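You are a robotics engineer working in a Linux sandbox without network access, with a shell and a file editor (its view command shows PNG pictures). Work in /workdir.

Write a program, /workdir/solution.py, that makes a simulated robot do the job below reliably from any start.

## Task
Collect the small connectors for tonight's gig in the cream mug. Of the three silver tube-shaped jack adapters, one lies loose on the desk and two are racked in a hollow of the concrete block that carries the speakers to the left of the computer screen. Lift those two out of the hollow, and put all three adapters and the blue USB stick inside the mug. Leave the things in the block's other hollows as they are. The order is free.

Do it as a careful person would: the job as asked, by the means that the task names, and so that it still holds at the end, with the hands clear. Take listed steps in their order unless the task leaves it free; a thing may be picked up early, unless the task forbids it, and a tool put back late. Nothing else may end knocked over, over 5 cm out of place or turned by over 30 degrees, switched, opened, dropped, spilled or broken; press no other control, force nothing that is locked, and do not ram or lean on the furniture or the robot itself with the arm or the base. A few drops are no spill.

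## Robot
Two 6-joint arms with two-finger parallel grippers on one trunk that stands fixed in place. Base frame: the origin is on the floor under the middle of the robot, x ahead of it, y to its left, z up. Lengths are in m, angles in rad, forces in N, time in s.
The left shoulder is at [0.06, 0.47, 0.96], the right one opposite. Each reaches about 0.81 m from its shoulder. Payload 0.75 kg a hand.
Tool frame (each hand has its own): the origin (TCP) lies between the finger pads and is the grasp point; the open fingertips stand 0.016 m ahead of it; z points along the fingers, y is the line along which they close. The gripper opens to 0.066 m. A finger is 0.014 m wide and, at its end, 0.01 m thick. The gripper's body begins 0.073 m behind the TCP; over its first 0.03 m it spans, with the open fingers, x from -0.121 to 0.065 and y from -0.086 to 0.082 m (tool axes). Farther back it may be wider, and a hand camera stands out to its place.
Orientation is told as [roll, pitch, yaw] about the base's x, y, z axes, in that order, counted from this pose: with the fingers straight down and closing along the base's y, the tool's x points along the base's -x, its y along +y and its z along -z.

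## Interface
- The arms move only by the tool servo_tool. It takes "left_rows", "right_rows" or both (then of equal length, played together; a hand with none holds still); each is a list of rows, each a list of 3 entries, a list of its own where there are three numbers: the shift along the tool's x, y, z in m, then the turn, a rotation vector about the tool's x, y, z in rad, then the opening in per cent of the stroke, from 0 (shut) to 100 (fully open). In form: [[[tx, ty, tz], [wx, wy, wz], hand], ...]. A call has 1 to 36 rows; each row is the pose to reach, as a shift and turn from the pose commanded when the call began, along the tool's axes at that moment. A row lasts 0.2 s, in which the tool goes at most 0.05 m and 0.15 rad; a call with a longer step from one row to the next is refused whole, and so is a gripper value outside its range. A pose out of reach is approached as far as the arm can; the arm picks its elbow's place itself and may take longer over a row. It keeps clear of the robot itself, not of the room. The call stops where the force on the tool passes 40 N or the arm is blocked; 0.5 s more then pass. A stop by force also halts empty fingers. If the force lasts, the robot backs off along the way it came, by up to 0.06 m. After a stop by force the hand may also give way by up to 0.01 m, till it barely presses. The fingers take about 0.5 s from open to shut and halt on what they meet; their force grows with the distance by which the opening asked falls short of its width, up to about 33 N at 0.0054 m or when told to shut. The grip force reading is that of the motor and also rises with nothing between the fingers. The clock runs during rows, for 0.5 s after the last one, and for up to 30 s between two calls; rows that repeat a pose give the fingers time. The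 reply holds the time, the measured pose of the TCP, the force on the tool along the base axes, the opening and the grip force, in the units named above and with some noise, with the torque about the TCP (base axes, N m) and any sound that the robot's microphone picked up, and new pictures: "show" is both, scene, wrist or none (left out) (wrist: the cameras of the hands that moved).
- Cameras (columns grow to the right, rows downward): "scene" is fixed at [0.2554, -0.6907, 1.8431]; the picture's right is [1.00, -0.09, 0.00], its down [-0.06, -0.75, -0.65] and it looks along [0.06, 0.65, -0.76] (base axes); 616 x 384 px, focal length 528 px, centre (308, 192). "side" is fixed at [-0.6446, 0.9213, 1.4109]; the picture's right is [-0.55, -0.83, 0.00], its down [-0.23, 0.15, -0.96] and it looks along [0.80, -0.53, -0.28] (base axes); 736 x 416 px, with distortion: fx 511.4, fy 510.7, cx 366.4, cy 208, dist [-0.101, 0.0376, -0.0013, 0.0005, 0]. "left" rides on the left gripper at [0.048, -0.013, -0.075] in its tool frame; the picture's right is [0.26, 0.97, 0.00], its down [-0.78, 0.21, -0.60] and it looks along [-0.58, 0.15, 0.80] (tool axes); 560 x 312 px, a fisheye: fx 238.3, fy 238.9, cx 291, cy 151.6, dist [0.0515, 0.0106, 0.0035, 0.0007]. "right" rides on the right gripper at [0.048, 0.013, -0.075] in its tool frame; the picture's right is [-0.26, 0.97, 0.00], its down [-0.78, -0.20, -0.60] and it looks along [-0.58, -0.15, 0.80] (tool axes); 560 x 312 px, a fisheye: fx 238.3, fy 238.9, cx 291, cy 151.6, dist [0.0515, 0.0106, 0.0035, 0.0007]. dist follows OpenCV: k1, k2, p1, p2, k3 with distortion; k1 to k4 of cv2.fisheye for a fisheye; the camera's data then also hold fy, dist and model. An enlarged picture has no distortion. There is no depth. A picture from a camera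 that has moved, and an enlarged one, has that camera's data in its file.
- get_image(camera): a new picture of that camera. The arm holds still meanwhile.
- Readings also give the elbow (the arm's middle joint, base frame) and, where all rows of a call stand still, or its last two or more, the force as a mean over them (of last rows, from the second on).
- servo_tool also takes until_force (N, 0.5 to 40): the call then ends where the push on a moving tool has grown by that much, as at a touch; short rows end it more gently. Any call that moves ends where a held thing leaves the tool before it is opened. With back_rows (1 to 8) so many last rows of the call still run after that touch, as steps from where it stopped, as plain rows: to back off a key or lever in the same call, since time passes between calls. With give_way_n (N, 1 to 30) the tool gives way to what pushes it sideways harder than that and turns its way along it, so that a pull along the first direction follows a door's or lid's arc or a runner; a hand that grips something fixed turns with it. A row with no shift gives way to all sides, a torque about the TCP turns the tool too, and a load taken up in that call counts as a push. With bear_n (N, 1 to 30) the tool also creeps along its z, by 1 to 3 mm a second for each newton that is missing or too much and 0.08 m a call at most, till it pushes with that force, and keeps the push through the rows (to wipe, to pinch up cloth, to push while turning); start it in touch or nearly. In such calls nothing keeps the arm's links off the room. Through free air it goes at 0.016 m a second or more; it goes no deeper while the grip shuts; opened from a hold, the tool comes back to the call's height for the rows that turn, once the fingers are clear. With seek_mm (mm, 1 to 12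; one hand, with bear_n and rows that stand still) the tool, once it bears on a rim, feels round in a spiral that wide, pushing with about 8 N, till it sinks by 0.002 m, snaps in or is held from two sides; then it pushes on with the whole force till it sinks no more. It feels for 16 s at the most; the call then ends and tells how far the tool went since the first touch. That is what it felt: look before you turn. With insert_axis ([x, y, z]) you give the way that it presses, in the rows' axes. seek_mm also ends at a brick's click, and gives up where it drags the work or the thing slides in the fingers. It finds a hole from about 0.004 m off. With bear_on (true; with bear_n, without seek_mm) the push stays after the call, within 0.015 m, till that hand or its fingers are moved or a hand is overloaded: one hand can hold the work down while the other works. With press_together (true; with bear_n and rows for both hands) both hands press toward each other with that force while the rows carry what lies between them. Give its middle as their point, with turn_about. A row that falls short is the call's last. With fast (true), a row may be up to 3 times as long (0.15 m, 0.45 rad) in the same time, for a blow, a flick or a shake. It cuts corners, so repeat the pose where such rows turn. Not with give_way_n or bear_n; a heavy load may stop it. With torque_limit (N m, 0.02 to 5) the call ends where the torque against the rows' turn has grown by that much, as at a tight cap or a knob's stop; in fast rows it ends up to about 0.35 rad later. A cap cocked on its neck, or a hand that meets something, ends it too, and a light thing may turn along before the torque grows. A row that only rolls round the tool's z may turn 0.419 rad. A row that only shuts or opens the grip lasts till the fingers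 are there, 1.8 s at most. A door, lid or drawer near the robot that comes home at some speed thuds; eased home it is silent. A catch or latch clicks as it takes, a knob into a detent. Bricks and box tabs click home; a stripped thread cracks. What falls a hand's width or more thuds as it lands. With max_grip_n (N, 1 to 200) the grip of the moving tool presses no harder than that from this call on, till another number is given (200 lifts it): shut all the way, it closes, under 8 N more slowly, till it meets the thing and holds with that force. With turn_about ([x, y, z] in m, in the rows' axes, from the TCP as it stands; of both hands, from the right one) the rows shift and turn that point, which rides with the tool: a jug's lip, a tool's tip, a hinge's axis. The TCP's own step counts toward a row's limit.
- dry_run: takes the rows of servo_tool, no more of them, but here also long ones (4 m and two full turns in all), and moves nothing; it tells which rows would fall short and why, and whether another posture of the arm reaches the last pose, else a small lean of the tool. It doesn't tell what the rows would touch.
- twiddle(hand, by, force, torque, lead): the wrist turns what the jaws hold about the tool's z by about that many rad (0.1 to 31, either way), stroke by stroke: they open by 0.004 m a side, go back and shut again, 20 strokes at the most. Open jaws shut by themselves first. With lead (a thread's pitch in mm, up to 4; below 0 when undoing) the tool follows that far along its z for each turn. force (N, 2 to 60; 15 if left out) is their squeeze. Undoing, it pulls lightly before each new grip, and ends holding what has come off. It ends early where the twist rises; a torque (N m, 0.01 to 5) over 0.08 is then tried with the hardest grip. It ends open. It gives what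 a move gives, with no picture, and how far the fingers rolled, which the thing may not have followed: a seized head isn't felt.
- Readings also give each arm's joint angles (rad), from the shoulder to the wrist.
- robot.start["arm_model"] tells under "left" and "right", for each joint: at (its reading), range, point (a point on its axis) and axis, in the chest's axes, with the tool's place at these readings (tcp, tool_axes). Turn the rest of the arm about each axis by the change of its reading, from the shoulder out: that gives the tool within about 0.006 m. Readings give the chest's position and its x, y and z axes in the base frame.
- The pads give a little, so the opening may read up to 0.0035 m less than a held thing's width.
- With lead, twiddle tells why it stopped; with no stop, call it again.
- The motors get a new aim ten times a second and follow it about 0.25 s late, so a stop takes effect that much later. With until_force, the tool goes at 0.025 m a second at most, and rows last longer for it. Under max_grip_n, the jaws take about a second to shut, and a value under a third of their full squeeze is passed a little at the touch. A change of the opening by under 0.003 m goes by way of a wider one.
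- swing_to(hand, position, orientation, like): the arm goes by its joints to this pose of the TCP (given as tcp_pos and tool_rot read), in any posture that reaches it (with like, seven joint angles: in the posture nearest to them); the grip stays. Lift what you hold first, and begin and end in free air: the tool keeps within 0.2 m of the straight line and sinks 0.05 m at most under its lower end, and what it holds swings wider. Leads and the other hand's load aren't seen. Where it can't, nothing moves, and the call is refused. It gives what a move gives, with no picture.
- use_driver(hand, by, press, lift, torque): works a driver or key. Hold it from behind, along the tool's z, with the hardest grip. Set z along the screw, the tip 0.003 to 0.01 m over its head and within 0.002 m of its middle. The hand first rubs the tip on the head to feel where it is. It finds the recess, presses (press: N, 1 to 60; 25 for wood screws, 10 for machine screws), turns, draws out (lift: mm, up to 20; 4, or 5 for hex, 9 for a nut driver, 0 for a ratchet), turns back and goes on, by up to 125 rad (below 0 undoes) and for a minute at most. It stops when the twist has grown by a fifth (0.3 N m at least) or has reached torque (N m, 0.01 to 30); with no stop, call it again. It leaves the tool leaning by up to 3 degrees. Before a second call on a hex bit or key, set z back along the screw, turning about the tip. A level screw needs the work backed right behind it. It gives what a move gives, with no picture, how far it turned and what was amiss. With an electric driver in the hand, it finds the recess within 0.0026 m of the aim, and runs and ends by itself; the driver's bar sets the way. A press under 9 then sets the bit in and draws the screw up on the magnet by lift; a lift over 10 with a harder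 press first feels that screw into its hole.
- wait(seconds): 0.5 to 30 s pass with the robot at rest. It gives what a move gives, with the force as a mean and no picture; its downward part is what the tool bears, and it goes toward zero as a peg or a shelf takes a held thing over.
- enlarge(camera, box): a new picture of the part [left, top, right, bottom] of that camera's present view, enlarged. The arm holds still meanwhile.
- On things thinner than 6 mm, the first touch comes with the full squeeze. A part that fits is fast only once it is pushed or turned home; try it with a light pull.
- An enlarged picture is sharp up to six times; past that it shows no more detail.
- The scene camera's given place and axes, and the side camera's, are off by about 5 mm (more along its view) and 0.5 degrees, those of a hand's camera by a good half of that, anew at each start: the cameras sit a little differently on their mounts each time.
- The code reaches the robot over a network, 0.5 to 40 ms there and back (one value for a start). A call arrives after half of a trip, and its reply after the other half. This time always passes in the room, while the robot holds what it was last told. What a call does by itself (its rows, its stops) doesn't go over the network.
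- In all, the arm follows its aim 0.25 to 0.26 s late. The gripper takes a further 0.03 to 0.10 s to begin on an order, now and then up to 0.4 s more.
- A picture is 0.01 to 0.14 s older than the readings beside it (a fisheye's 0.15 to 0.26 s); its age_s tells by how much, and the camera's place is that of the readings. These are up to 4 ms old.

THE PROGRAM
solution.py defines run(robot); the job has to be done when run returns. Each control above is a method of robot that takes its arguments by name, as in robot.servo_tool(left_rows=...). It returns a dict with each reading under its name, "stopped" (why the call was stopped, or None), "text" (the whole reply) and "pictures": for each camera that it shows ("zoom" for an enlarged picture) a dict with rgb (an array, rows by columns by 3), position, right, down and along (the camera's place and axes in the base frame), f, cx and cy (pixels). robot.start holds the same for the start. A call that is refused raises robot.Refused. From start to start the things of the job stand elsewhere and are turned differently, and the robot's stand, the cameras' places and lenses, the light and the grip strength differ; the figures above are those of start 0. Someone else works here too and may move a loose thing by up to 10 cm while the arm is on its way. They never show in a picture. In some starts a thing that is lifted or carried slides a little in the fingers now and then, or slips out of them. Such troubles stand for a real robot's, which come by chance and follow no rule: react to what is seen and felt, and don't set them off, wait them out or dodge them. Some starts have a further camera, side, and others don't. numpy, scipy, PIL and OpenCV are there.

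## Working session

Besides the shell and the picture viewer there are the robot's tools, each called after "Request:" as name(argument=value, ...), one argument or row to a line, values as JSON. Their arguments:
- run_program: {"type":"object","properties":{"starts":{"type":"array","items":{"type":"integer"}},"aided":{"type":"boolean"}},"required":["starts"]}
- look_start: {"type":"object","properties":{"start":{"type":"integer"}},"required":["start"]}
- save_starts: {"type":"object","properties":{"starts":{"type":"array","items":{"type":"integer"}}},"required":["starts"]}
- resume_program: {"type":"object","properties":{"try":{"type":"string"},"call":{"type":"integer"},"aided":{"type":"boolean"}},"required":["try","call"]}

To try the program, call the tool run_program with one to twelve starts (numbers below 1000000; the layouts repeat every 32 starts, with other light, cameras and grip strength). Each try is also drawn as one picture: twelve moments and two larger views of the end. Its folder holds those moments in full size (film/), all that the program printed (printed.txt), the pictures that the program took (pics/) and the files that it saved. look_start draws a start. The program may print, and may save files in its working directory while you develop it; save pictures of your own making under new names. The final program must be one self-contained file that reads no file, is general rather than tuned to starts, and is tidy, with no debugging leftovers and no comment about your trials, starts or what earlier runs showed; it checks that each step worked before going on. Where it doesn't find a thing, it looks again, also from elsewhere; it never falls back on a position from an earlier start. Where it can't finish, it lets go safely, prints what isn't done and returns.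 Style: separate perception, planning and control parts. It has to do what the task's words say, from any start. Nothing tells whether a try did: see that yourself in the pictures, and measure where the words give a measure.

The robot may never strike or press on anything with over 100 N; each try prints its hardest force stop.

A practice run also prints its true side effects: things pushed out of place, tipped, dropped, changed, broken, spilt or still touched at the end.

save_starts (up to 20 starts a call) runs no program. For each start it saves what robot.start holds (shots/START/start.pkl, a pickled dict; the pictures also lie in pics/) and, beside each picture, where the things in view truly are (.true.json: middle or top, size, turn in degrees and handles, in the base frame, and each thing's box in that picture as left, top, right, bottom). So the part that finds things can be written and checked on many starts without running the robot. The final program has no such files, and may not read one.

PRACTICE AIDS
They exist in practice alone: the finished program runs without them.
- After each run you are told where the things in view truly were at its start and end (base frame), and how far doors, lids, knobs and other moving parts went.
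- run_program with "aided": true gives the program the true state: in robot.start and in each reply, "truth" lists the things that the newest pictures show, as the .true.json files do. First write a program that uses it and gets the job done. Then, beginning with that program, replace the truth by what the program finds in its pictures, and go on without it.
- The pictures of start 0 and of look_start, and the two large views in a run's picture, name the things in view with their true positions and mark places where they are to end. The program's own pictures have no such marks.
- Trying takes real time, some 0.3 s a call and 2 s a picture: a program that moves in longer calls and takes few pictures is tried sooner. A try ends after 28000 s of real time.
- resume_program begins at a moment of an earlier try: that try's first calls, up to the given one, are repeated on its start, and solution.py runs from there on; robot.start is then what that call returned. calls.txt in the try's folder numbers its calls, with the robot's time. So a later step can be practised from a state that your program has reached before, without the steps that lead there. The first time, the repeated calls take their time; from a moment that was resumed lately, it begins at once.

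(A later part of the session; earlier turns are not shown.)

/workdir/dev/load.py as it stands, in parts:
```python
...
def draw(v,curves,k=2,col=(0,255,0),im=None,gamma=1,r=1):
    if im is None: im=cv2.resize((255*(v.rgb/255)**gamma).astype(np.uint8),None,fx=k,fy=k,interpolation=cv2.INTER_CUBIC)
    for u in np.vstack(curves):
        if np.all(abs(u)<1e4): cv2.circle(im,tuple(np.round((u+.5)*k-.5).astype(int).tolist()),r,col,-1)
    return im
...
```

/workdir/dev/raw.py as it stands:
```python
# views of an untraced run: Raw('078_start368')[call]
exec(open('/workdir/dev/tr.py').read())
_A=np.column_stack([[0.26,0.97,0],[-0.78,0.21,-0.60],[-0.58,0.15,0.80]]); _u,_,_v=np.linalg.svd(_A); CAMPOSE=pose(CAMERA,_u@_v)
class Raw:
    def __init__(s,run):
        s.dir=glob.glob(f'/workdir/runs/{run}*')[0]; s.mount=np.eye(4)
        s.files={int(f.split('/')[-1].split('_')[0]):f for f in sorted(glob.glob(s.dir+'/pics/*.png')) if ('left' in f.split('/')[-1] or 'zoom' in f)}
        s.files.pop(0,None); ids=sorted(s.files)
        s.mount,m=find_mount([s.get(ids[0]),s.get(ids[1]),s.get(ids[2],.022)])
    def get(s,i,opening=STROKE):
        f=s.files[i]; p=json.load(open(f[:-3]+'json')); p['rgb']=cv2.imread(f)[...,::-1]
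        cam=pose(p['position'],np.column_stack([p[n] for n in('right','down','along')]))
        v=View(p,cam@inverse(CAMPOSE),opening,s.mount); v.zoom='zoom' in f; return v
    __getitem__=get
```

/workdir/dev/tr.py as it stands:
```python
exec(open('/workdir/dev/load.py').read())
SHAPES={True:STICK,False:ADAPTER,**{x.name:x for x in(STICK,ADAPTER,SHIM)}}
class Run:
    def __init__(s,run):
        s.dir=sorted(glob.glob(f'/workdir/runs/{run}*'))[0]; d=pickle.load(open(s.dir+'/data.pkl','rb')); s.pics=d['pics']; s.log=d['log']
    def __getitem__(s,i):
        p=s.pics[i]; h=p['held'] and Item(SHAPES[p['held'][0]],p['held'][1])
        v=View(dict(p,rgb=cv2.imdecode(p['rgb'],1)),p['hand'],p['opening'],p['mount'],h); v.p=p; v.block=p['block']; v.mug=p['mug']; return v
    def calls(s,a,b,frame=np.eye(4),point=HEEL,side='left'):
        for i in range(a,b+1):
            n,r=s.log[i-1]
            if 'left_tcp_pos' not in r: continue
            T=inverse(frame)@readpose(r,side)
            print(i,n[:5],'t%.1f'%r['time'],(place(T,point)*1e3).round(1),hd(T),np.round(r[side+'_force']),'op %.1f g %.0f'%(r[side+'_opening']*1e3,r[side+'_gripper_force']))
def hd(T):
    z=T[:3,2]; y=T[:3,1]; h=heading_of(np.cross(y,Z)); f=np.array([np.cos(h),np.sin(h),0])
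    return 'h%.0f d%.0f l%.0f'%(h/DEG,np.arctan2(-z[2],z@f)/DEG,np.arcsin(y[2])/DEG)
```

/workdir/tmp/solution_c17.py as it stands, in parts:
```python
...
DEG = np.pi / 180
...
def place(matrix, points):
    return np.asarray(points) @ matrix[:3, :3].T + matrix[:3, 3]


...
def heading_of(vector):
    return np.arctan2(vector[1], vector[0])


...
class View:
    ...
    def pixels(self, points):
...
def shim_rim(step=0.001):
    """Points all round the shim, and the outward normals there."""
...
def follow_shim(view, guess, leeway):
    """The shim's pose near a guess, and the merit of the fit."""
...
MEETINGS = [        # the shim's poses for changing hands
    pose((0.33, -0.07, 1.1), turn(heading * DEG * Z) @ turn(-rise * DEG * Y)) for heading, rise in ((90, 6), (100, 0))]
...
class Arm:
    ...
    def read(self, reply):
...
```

Request:
run_program(
  starts=[383,382,300],
  aided=true,
)

```text
start 383: the program ran to its end; ended at 225 s after 125 calls; force stops 0; side effects: wooden shim was pushed out of place; wooden shim is still touched; picture: runs/082_start383/film.png
truly, at the start (base frame, m): jack adapter middle [0.642, 0.383, 1.0], turned -58.0 degrees; mug middle [0.409, -0.005, 0.847], turned -67.0 degrees; jack adapter middle [0.664, 0.35, 1.0], turned -60.0 degrees; jack adapter middle [0.474, 0.23, 0.806], turned -90.0 degrees; usb stick middle [0.546, 0.17, 0.804], turned -90.0 degrees; ctrl key middle [0.44, -0.189, 0.807], slid to -0.0 (shut 0.0, open 0.002); fn key middle [0.439, -0.213, 0.807], slid to -0.0 (shut 0.0, open 0.002); shift key middle [0.458, -0.199, 0.809], slid to -0.0 (shut 0.0, open 0.002); alt key middle [0.439, -0.236, 0.807], slid to -0.0 (shut 0.0, open 0.002); caps key middle [0.476, -0.195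, 0.81], slid to -0.0 (shut 0.0, open 0.002); z key middle [0.457, -0.229, 0.809], slid to -0.0 (shut 0.0, open 0.002); a key middle [0.475, -0.221, 0.81], slid to -0.0 (shut 0.0, open 0.002); tab key middle [0.494, -0.193, 0.812], slid to -0.0 (shut 0.0, open 0.002); x key middle [0.456, -0.248, 0.809], slid to -0.0 (shut 0.0, open 0.002); s key middle [0.475, -0.239, 0.81], slid to -0.0 (shut 0.0, open 0.002); q key middle [0.493, -0.216, 0.812], slid to -0.0 (shut 0.0, open 0.002)
truly, at the end (base frame, m): jack adapter middle [0.642, 0.383, 1.0], turned -58.0 degrees; mug middle [0.409, -0.005, 0.847], turned -67.0 degrees; jack adapter middle [0.664, 0.35, 1.0], turned -60.0 degrees; jack adapter middle [0.474, 0.23, 0.806], turned -90.0 degrees; usb stick middle [0.546, 0.17, 0.804], turned -90.0 degrees; wooden shim middle [0.329, -0.02, 1.085], turned -88.0 degrees; ctrl key middle [0.44, -0.189, 0.807], slid to -0.0 (shut 0.0, open 0.002); shift key middle [0.458, -0.199, 0.809], slid to -0.0 (shut 0.0, open 0.002); fn key middle [0.439, -0.213, 0.807], slid to -0.0 (shut 0.0, open 0.002); recorder record button middle [0.572, 0.342, 0.875], slid to -0.0 (shut 0.0, open 0.002); caps key middle [0.476, -0.195, 0.81], slid to -0.0 (shut 0.0, open 0.002); piano c 2 key middle [0.392, 0.052, 0.73], turned to -0.0 degrees (shut 0.0, open 3.0); interface mute button middle [0.575, -0.065, 0.836], slid to -0.0 (shut 0.0, open 0.002); recorder play button middle [0.568, 0.36, 0.875], slid to -0.0 (shut 0.0, open 0.002); interface link button middle [0.575, -0.029, 0.836], slid to -0.0 (shut 0.0, open 0.002); alt key middle [0.439, -0.236, 0.807], slid to -0.0 (shut 0.0, open 0.002)
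truly, parts that move: ctrl key slides from 0 (shut) to 2 (open) mm: -0 at the start, -0 to -0 on the way, -0 at the end; fn key slides from 0 (shut) to 2 (open) mm: -0 at the start, -0 to -0 on the way, -0 at the end; shift key slides from 0 (shut) to 2 (open) mm: -0 at the start, -0 to -0 on the way, -0 at the end; alt key slides from 0 (shut) to 2 (open) mm: -0 at the start, -0 to -0 on the way, -0 at the end; caps key slides from 0 (shut) to 2 (open) mm: -0 at the start, -0 to -0 on the way, -0 at the end; z key slides from 0 (shut) to 2 (open) mm: -0 at the start, -0 to -0 on the way, -0 at the end; a key slides from 0 (shut) to 2 (open) mm: -0 at the start, -0 to -0 on the way, -0 at the end; tab key slides from 0 (shut) to 2 (open) mm: -0 at the start, -0 to -0 on the way, -0 at the end
Not seen to go into the mug: 3 x jack adapter, 1 x USB stick.
The wooden shim was not seen back on the shelf.
The mug was not seen standing in its place.
calls 125 pics 34 cpu 24

start 382: the program ran to its end; ended at 266 s after 146 calls; force stops 0; side effects: wooden shim was pushed out of place; wooden shim is still touched; picture: runs/082_start382/film.png
truly, at the start (base frame, m): jack adapter middle [0.592, 0.283, 1.0], turned -58.0 degrees; mug middle [0.355, -0.003, 0.847], turned 172.0 degrees; jack adapter middle [0.614, 0.25, 1.0], turned -60.0 degrees; jack adapter middle [0.424, 0.13, 0.806], turned -90.0 degrees; usb stick middle [0.496, 0.07, 0.804], turned -90.0 degrees; interface link button middle [0.525, -0.129, 0.836], slid to -0.0 (shut 0.0, open 0.002); ctrl key middle [0.39, -0.289, 0.807], slid to -0.0 (shut 0.0, open 0.002); interface mute button middle [0.525, -0.164, 0.836], slid to -0.0 (shut 0.0, open 0.002); piano e 2 key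 middle [0.342, -0.096, 0.73], turned to -0.0 degrees (shut 0.0, open 3.0); piano f 2 key middle [0.341, -0.119, 0.73], turned to -0.0 degrees (shut 0.0, open 3.0); piano d 2 key middle [0.343, -0.072, 0.731], turned to -0.0 degrees (shut 0.0, open 3.0); piano g 2 key middle [0.342, -0.142, 0.73], turned to -0.0 degrees (shut 0.0, open 3.0); piano c 2 key middle [0.342, -0.048, 0.73], turned to -0.0 degrees (shut 0.0, open 3.0); shift key middle [0.408, -0.299, 0.809], slid to -0.0 (shut 0.0, open 0.002); piano a 2 key middle [0.342, -0.167, 0.73], turned to -0.0 degrees (shut 0.0, open 3.0); fn key middle [0.389, -0.313, 0.807], slid to -0.0 (shut 0.0, open 0.002)
truly, at the end (base frame, m): jack adapter middle [0.592, 0.283, 1.0], turned -58.0 degrees; mug middle [0.355, -0.003, 0.847], turned 172.0 degrees; jack adapter middle [0.614, 0.25, 1.0], turned -60.0 degrees; jack adapter middle [0.424, 0.13, 0.806], turned -90.0 degrees; usb stick middle [0.496, 0.07, 0.804], turned -90.0 degrees; wooden shim middle [0.328, -0.024, 1.081], turned -84.0 degrees; recorder record button middle [0.522, 0.242, 0.875], slid to -0.0 (shut 0.0, open 0.002); recorder play button middle [0.518, 0.26, 0.875], slid to -0.0 (shut 0.0, open 0.002); recorder check button middle [0.514, 0.278, 0.875], slid to -0.0 (shut 0.0, open 0.002); recorder new button middle [0.51, 0.296, 0.875], slid to -0.0 (shut 0.0, open 0.002); recorder power button middle [0.506, 0.314, 0.875], slid to -0.0 (shut 0.0, open 0.002); pocket tuner middle [0.661, 0.176, 1.013], turned -59.0 degrees; interface link button middle [0.525, -0.129, 0.836], slid to -0.0 (shut 0.0, open 0.002); portable recorder middle [0.538, 0.283, 0.848], turned -78.0 degrees; interface mute button middle [0.525, -0.164, 0.836], slid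 to -0.0 (shut 0.0, open 0.002); interface cut button middle [0.556, -0.129, 0.842], slid to -0.0 (shut 0.0, open 0.002)
truly, parts that move: interface link button slides from 0 (shut) to 2 (open) mm: -0 at the start, -0 to -0 on the way, -0 at the end; ctrl key slides from 0 (shut) to 2 (open) mm: -0 at the start, -0 to -0 on the way, -0 at the end; interface mute button slides from 0 (shut) to 2 (open) mm: -0 at the start, -0 to -0 on the way, -0 at the end; piano e 2 key turns from 0 (shut) to 3 (open) degrees: -0 at the start, -0 to -0 on the way, -0 at the end; piano f 2 key turns from 0 (shut) to 3 (open) degrees: -0 at the start, -0 to -0 on the way, -0 at the end; piano d 2 key turns from 0 (shut) to 3 (open) degrees: -0 at the start, -0 to -0 on the way, -0 at the end; piano g 2 key turns from 0 (shut) to 3 (open) degrees: -0 at the start, -0 to -0 on the way, -0 at the end; piano c 2 key turns from 0 (shut) to 3 (open) degrees: -0 at the start, -0 to -0 on the way, -0 at the end
Setback: the wooden shim has slipped out of the fingers
Setback: the fingers did not get the shim
Not seen to go into the mug: 3 x jack adapter, 1 x USB stick.
The wooden shim was not seen back on the shelf.
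The mug was not seen standing in its place.
calls 146 pics 42 cpu 34

start 300: the program ran to its end; ended at 264 s after 145 calls; force stops 0; side effects: wooden shim was pushed out of place; wooden shim is still touched; picture: runs/082_start300/film.png
truly, at the start (base frame, m): jack adapter middle [0.692, 0.283, 1.0], turned -58.0 degrees; mug middle [0.456, -0.052, 0.847], turned -32.0 degrees; jack adapter middle [0.714, 0.25, 1.0], turned -60.0 degrees; jack adapter middle [0.524, 0.13, 0.806], turned -90.0 degrees; usb stick middle [0.596, 0.07, 0.804], turned -90.0 degrees; ctrl key middle [0.49, -0.289, 0.807], slid to -0.0 (shut 0.0, open 0.002); fn key middle [0.489, -0.313, 0.807], slid to -0.0 (shut 0.0, open 0.002); shift key middle [0.508, -0.299, 0.809], slid to -0.0 (shut 0.0, open 0.002); alt key middle [0.489, -0.336, 0.807], slid to -0.0 (shut 0.0, open 0.002); caps key middle [0.526, -0.295, 0.81], slid to -0.0 (shut 0.0, open 0.002); z key middle [0.507, -0.329, 0.809], slid to -0.0 (shut 0.0, open 0.002); a key middle [0.525, -0.321, 0.81], slid to -0.0 (shut 0.0, open 0.002); piano a 2 key middle [0.442, -0.167, 0.73], turned to -0.0 degrees (shut 0.0, open 3.0); tab key middle [0.544, -0.293, 0.812], slid to -0.0 (shut 0.0, open 0.002); piano b 2 key middle [0.441, -0.19, 0.73], turned to -0.0 degrees (shut 0.0, open 3.0); piano g 2 key middle [0.442, -0.142, 0.73], turned to -0.0 degrees (shut 0.0, open 3.0)
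truly, at the end (base frame, m): jack adapter middle [0.692, 0.283, 1.0], turned -58.0 degrees; mug middle [0.456, -0.052, 0.847], turned -32.0 degrees; jack adapter middle [0.714, 0.25, 1.0], turned -60.0 degrees; jack adapter middle [0.524, 0.13, 0.806], turned -90.0 degrees; usb stick middle [0.596, 0.07, 0.804], turned -90.0 degrees; wooden shim middle [0.326, -0.015, 1.086], turned -87.0 degrees; recorder record button middle [0.622, 0.242, 0.875], slid to -0.0 (shut 0.0, open 0.002); recorder play button middle [0.618, 0.26, 0.875], slid to -0.0 (shut 0.0, open 0.002); recorder check button middle [0.614, 0.278, 0.875], slid to -0.0 (shut 0.0, open 0.002); recorder new button middle [0.61, 0.296, 0.875], slid to -0.0 (shut 0.0, open 0.002); recorder power button middle [0.606, 0.314, 0.875], slid to -0.0 (shut 0.0, open 0.002); piano c 2 key middle [0.442, -0.048, 0.73], turned to -0.0 degrees (shut 0.0, open 3.0); piano d 2 key middle [0.443, -0.072, 0.731], turned to -0.0 degrees (shut 0.0, open 3.0); piano e 2 key middle [0.442, -0.096, 0.73], turned to -0.0 degrees (shut 0.0, open 3.0); piano f 2 key middle [0.441, -0.119, 0.73], turned to -0.0 degrees (shut 0.0, open 3.0); piano g 2 key middle [0.442, -0.142, 0.73], turned to -0.0 degrees (shut 0.0, open 3.0)
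truly, parts that move: ctrl key slides from 0 (shut) to 2 (open) mm: -0 at the start, -0 to -0 on the way, -0 at the end; fn key slides from 0 (shut) to 2 (open) mm: -0 at the start, -0 to -0 on the way, -0 at the end; shift key slides from 0 (shut) to 2 (open) mm: -0 at the start, -0 to -0 on the way, -0 at the end; alt key slides from 0 (shut) to 2 (open) mm: -0 at the start, -0 to -0 on the way, -0 at the end; caps key slides from 0 (shut) to 2 (open) mm: -0 at the start, -0 to -0 on the way, -0 at the end; z key slides from 0 (shut) to 2 (open) mm: -0 at the start, -0 to -0 on the way, -0 at the end; a key slides from 0 (shut) to 2 (open) mm: -0 at the start, -0 to -0 on the way, -0 at the end; piano a 2 key turns from 0 (shut) to 3 (open) degrees: -0 at the start, -0 to -0 on the way, -0 at the end
Not seen to go into the mug: 3 x jack adapter, 1 x USB stick.
The wooden shim was not seen back on the shelf.
The mug was not seen standing in its place.
calls 145 pics 38 cpu 26
```

```bash
cd /workdir; cut -c1-200 runs/082_start382/trace.txt | tail -42 | grep -v follow_shim; cat > tmp/an082.py <<'E'
exec(open('dev/tr.py').read())
T=[]
for run in ('082_start383','082_start382','082_start300'):
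    r=Run(run); ids=[i for i,p in enumerate(r.pics) if p['tag']=='lab' and p.get('model')!='fisheye']
    row=[]
    for i in ids:
        v=r[i]; t=time.process_time(); S,m=follow_shim(v,MEETINGS[0],.045)
        tr=[x for x in v.p['truth'] if x['name']=='wooden shim']
        print(run,i,'%.2f'%m,(place(S,.065*X)*1e3).round(),'h%.1f p%.1f r%.1f'%(heading_of(S[:3,0])/DEG,np.arcsin(S[2,0])/DEG,np.arcsin(S[2,1])/DEG),tr and (np.round(np.array(tr[0]['centre'])*1e3),tr[0]['yaw'],tr[0]['tilt']),'%.1fs'%(time.process_time()-t))
        im=draw(v,[v.pixels(place(S,shim_rim(.006)[0]))],1,gamma=.8); row.append(cv2.resize(im,(300,300),interpolation=cv2.INTER_AREA)[::-1,::-1])
    T+=[np.hstack(row[0::2]),np.hstack(row[1::2])]
cv2.imwrite('tmp/z.png',cv2.resize(np.vstack(T),None,fx=.7,fy=.7,interpolation=cv2.INTER_AREA)[...,::-1])
E
python tmp/an082.py
```

```text
4 calibrate
11   find_mount p2 (array([ 0.9,  0.9, -1.5,  0.1,  0.1,  0. ]), np.float64(0.86)) 1.3s
11 locate_block
14   find_block p3 (array([578.5, 252. , 991.5,   0.2,  -1.5,  28. ]), np.float64(0.99)) 10.1s
16 take_shim
19   find_shim p4 [ 646.9 -273.1  961.6] h68.6 p-2.7 r-1.0 0.92 3.7s
23   sight_shim p6 [ 647.8 -278.   963.3] h71.5 p2.4 r-3.7 | in hand [-13.   83.7 102.5   0.8   7.8 -57.6]
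23   plan_rake p6 (None, 'hold 0.000') 0.0s
23   plan_shim_grip p6 h0 d40 l0 0.000 0.0s
27   sight_shim p8 [ 646.5 -266.6  983.3] h72.5 p3.8 r-2.7 | in hand [-93.3  -2.8  53.9  -0.9   1.8  -0.8]
27   plan_shim_grip p8 h0 d40 l0 0.003 0.0s
41   touch_down p9 982.1 F [ 1. -3.  7.]
44   grip_shim p9 op 16.6 j[ 592  283 1000] y-58 t90 m[355  -3 847] y172 t0 j[ 614  250 1000] y-60 t90 j[424 130 806] y-90 t90 u[496  70 804] y-90 t90 w[ 650 -215  974] y-101 t0 l[ 705 -202  982] y-17
46 STOP stopped in row 8 (right hand): the held thing left the tool; the commanded pose is now the measured one 
47 EXC in take_shim Setback('the wooden shim has slipped out of the fingers')
49 take_shim
52   find_shim p10 [ 645.6 -302.   957.1] h71.7 p1.3 r-1.1 0.91 3.4s
56   sight_shim p12 [ 656.5 -305.5  963.5] h77.6 p7.3 r-4.2 | in hand [ -9.9  93.5  97.4   0.6   8.7 -60.6]
56   plan_rake p12 (None, 'hold 0.009') 0.0s
56   plan_shim_grip p12 h0 d40 l0 0.009 0.0s
60   sight_shim p14 [ 642.7 -293.   986.4] h72.5 p3.2 r-4.4 | in hand [-99.6 -22.4  42.2   0.9  -4.1   4.8]
60   plan_shim_grip p14 h0 d40 l0 0.000 0.0s
72   touch_down p15 981.4 F [-12.  -2.   6.]
76 EXC in grip_shim Setback('the fingers did not get the shim')
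78 take_shim
81   find_shim p16 [ 658.5 -303.8  962. ] h73.7 p4.2 r0.9 0.93 3.4s
85   sight_shim p18 [ 656.3 -310.5  975. ] h74.8 p6.3 r0.3 | in hand [-14.5  82.3  83.9   0.6   3.9 -56. ]
85   plan_rake p18 (None, 'hold 0.016') 0.0s
85   plan_shim_grip p18 h-3 d40 l0 0.009 0.0s
89   sight_shim p20 [ 656.6 -303.7  988. ] h71.6 p2.9 r0.4 | in hand [-98.5  -2.8  56.1   0.2  -3.2   0.2]
89   plan_shim_grip p20 h-3 d40 l0 0.010 0.0s
104   touch_down p21 981.7 F [21. -2. 14.]
107   grip_shim p21 op 17.1 j[ 592  283 1000] y-58 t90 m[355  -3 847] y172 t0 j[ 614  250 1000] y-60 t90 j[424 130 806] y-90 t90 u[496  70 804] y-90 t90 w[ 663 -243  974] y-103 t0 l[ 706 -202  982] y-
082_start383 15 0.92 [ 291.  -25. 1074.] h89.1 p3.5 r-0.4 (array([ 326.,  -15., 1094.]), -87.0, 1) 3.2s
082_start383 17 0.97 [ 296.  -24. 1071.] h89.5 p4.4 r-1.1 (array([ 325.,  -15., 1094.]), -87.0, 1) 2.9s
082_start383 19 0.57 [ 293.  -10. 1064.] h89.3 p-3.5 r-0.1 (array([ 326.,  -17., 1088.]), -87.0, 9) 3.0s
082_start383 21 0.60 [ 338.   10. 1045.] h100.1 p-0.5 r0.6 (array([ 326.,  -18., 1088.]), -87.0, 9) 2.9s
082_start383 23 0.95 [ 304.  -28. 1099.] h89.8 p11.1 r-0.1 (array([ 339.,  -14., 1118.]), -87.0, 9) 2.9s
082_start383 25 0.96 [ 308.  -24. 1094.] h90.1 p11.5 r-0.5 (array([ 339.,  -14., 1118.]), -87.0, 9) 3.0s
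082_start383 27 0.33 [ 298.  -63. 1107.] h83.6 p-2.1 r0.4 (array([ 311.,  -19., 1065.]), -87.0, 9) 3.0s
082_start383 29 0.50 [ 296.  -20. 1067.] h80.4 p0.2 r-0.1 (array([ 312.,  -19., 1066.]), -87.0, 9) 2.9s
082_start383 31 0.50 [ 295.   -8. 1061.] h93.1 p-2.6 r0.2 (array([ 329.,  -20., 1085.]), -88.0, 19) 3.0s
082_start383 33 0.56 [ 341.   -0. 1052.] h100.2 p-1.1 r0.6 (array([ 329.,  -20., 1085.]), -88.0, 19) 2.9s
082_start382 23 0.84 [ 324.  -18. 1086.] h98.3 p1.4 r-0.7 (array([ 323.,  -18., 1087.]), -82.0, 2) 3.0s
082_start382 25 0.97 [ 324.  -18. 1086.] h98.2 p1.1 r-0.8 (array([ 323.,  -17., 1087.]), -82.0, 2) 3.0s
082_start382 27 0.68 [ 327.  -25. 1079.] h98.4 p-4.5 r0.0 (array([ 324.,  -19., 1083.]), -83.0, 10) 3.0s
082_start382 29 0.57 [ 364.  -64. 1081.] h101.8 p-0.4 r0.3 (array([ 324.,  -19., 1084.]), -83.0, 10) 3.0s
082_start382 31 0.93 [ 337.  -10. 1110.] h98.4 p8.6 r-1.5 (array([ 335.,  -14., 1115.]), -82.0, 10) 2.9s
082_start382 33 0.99 [ 337.   -7. 1111.] h98.4 p8.2 r-1.4 (array([ 335.,  -14., 1115.]), -82.0, 10) 2.9s
082_start382 35 0.67 [ 307.   -9. 1058.] h100.1 p-5.5 r-0.0 (array([ 309.,  -22., 1060.]), -83.0, 10) 2.9s
082_start382 37 0.59 [ 315.  -51. 1078.] h90.2 p-3.1 r-0.4 (array([ 309.,  -22., 1061.]), -83.0, 10) 3.0s
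082_start382 39 0.43 [ 337.  -42. 1102.] h84.0 p-2.3 r-0.2 (array([ 328.,  -24., 1081.]), -84.0, 20) 2.9s
082_start382 41 0.63 [ 366.  -63. 1081.] h101.7 p-0.6 r0.7 (array([ 328.,  -24., 1081.]), -84.0, 20) 2.9s
082_start300 19 0.97 [ 354.    3. 1112.] h96.9 p0.6 r-0.5 (array([ 330.,   -7., 1105.]), -88.0, 2) 2.9s
082_start300 21 0.89 [ 349.    6. 1112.] h95.5 p-0.7 r-0.1 (array([ 330.,   -7., 1105.]), -88.0, 2) 3.0s
082_start300 23 0.73 [ 354.  -14. 1100.] h96.0 p-0.8 r-0.5 (array([ 328.,  -11., 1094.]), -88.0, 9) 2.9s
082_start300 25 0.58 [ 351.  -14. 1103.] h94.9 p-4.1 r-0.4 (array([ 328.,  -11., 1094.]), -88.0, 9) 3.0s
082_start300 27 0.84 [ 367.    3. 1143.] h97.4 p9.0 r-1.0 (array([ 345.,   -8., 1135.]), -88.0, 10) 2.9s
082_start300 29 0.93 [ 363.   10. 1144.] h96.1 p8.5 r-0.9 (array([ 344.,   -8., 1135.]), -88.0, 10) 2.9s
082_start300 31 0.60 [ 343.  -18. 1077.] h97.2 p-3.9 r-0.3 (array([ 315.,  -10., 1071.]), -88.0, 13) 2.9s
082_start300 33 0.44 [ 345.  -17. 1100.] h90.3 p-2.8 r0.0 (array([ 315.,  -10., 1072.]), -88.0, 13) 3.0s
082_start300 35 0.40 [ 355.  -63. 1101.] h93.7 p3.2 r-0.6 (array([ 326.,  -15., 1086.]), -87.0, 23) 2.9s
082_start300 37 0.47 [ 288.   51. 1134.] h91.3 p2.0 r0.0 (array([ 326.,  -15., 1086.]), -87.0, 23) 2.9s
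```

View /workdir/tmp/z.png

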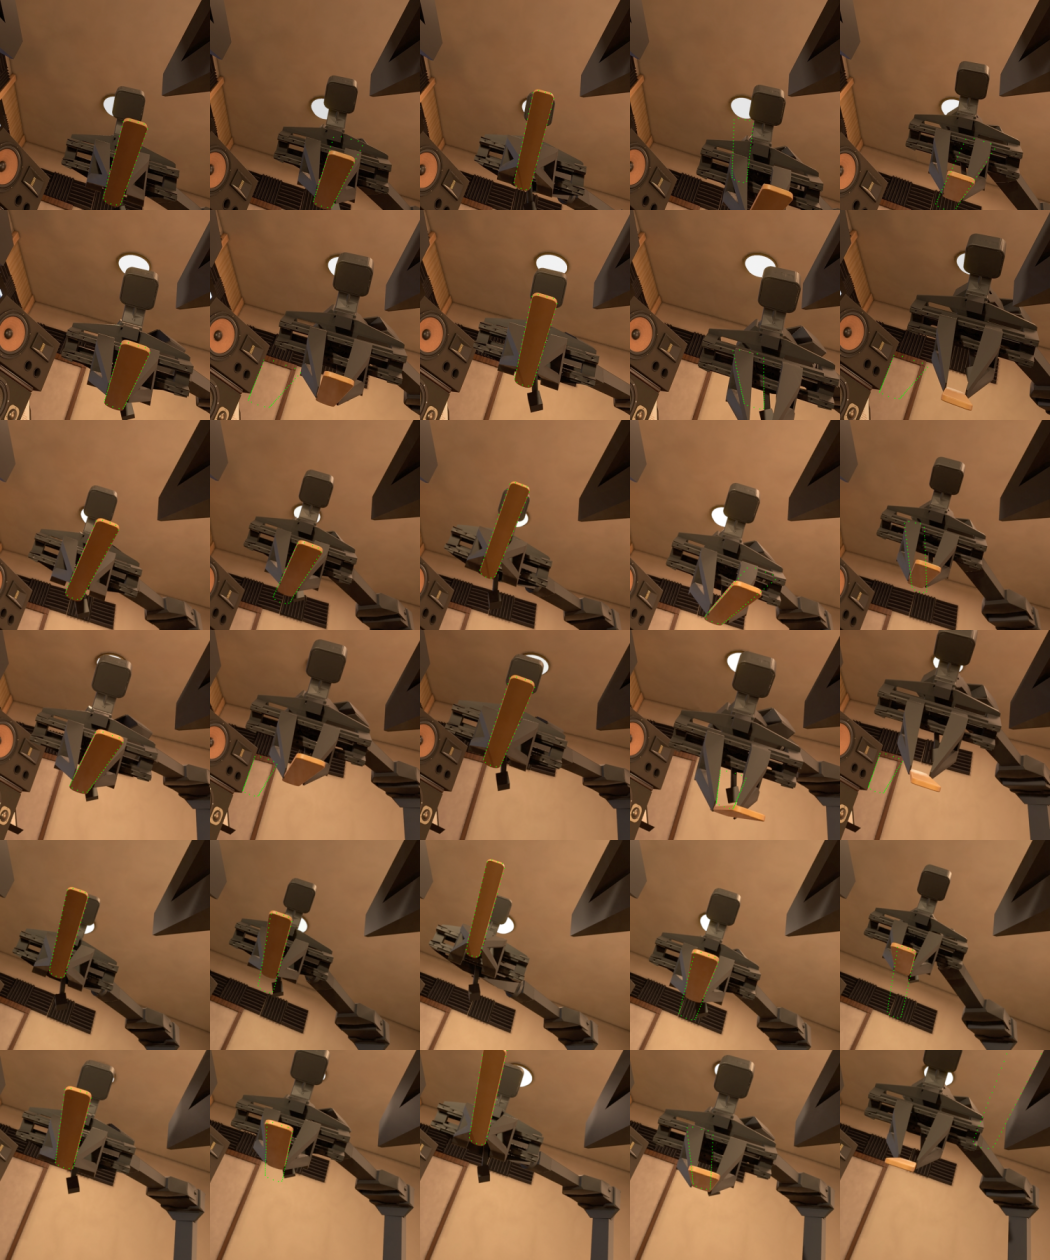

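```bash
cd /workdir; pgrep -af ghosts.py; wc -l tmp/ghosts.txt; tail -60 tmp/ghosts.txt; wc -l src/*.py
```

```text
41 tmp/ghosts.txt
081_start385 184 TRUE  0.65 0.36 0.47 [-81. -60.] furn 23
081_start385 189 TRUE  0.48 0.29 0.51 [-79. -63.] furn 26
081_start385 209 TRUE  0.47 0.33 0.50 [-78. -62.] furn 25
081_start385 220 TRUE  0.48 0.36 0.46 [-81. -61.] furn 23
081_start385 224 TRUE  0.42 0.30 0.49 [-79. -64.] furn 26
081_start385 243 TRUE  0.46 0.30 0.50 [-77. -62.] furn 25
081_start385 335 TRUE  0.48 0.35 0.47 [-81. -61.] furn 24
081_start385 340 TRUE  0.47 0.30 0.50 [-79. -64.] furn 26
081_start385 358 TRUE  0.48 0.29 0.50 [-76. -61.] furn 24
081_start385 379 TRUE  0.46 0.43 0.47 [-82. -58.] furn 21
081_start385 383 TRUE  0.44 0.31 0.49 [-79. -63.] furn 26
081_start385 400 TRUE  0.49 0.28 0.50 [-78. -63.] furn 26
078_start368 144 TRUE  0.29 0.31 0.38 [-218. -111.] furn 138
078_start368 146 ghost 0.26 0.14 0.13 [   4. -128.] furn 89
078_start368 150 ghost 0.45 0.56 0.48 [  5. -33.] furn 12
078_start368 160 TRUE  0.30 0.31 0.38 [-220. -111.] furn 140
078_start368 161 ghost 0.30 0.10 0.13 [   4. -127.] furn 87
078_start368 165 ghost 0.45 0.61 0.49 [  5. -31.] furn 11
078_start368 175 ghost 0.29 0.11 0.19 [   2. -128.] furn 89
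078_start368 176 TRUE  0.28 0.31 0.38 [-220. -111.] furn 139
078_start368 180 ghost 0.41 0.55 0.50 [ -2. -32.] furn 9
078_start368 190 ghost 0.32 0.10 0.12 [   4. -127.] furn 88
078_start368 191 TRUE  0.31 0.33 0.39 [-220. -111.] furn 138
078_start368 195 ghost 0.46 0.61 0.49 [  5. -33.] furn 12
080_start8 7 TRUE  0.49 0.57 0.53 [-158. -111.] furn 94
080_start8 9 TRUE  0.83 0.66 0.56 [-153. -108.] furn 89
080_start8 14 TRUE  0.44 0.52 0.61 [-158. -108.] furn 89
080_start8 16 TRUE  0.63 0.65 0.54 [-159. -113.] furn 96
080_start24 10 TRUE  0.65 0.60 0.60 [-154. -121.] furn 100
080_start24 12 TRUE  0.77 0.60 0.57 [-158. -120.] furn 102
080_start24 14 TRUE  0.41 0.46 0.47 [-161. -121.] furn 107
080_start24 18 TRUE  0.66 0.49 0.58 [-160. -123.] furn 106
080_start24 20 TRUE  0.67 0.66 0.64 [-156. -119.] furn 100
080_start24 21 ghost 0.29 0.01 0.04 [ 35. -36.] furn 21
079_start368 14 TRUE  0.78 0.62 0.56 [-172. -133.] furn 121
079_start368 19 ghost 0.33 0.12 0.12 [   2. -130.] furn 91
079_start368 20 TRUE  0.29 0.33 0.39 [-220. -113.] furn 141
079_start368 22 ghost 0.35 0.20 0.24 [  3. -53.] furn 15
079_start368 24 TRUE  0.77 0.60 0.52 [-229. -115.] furn 148
079_start368 32 ghost 0.40 0.14 0.11 [   3. -131.] furn 91
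079_start368 34 ghost 0.45 0.19 0.27 [  3. -54.] furn 16
   331 src/10_geometry.py
   172 src/20_camera.py
   113 src/25_block.py
   195 src/30_desk.py
    82 src/35_shim.py
   476 src/40_planning.py
   210 src/50_control.py
   618 src/60_job.py
  2197 total
```

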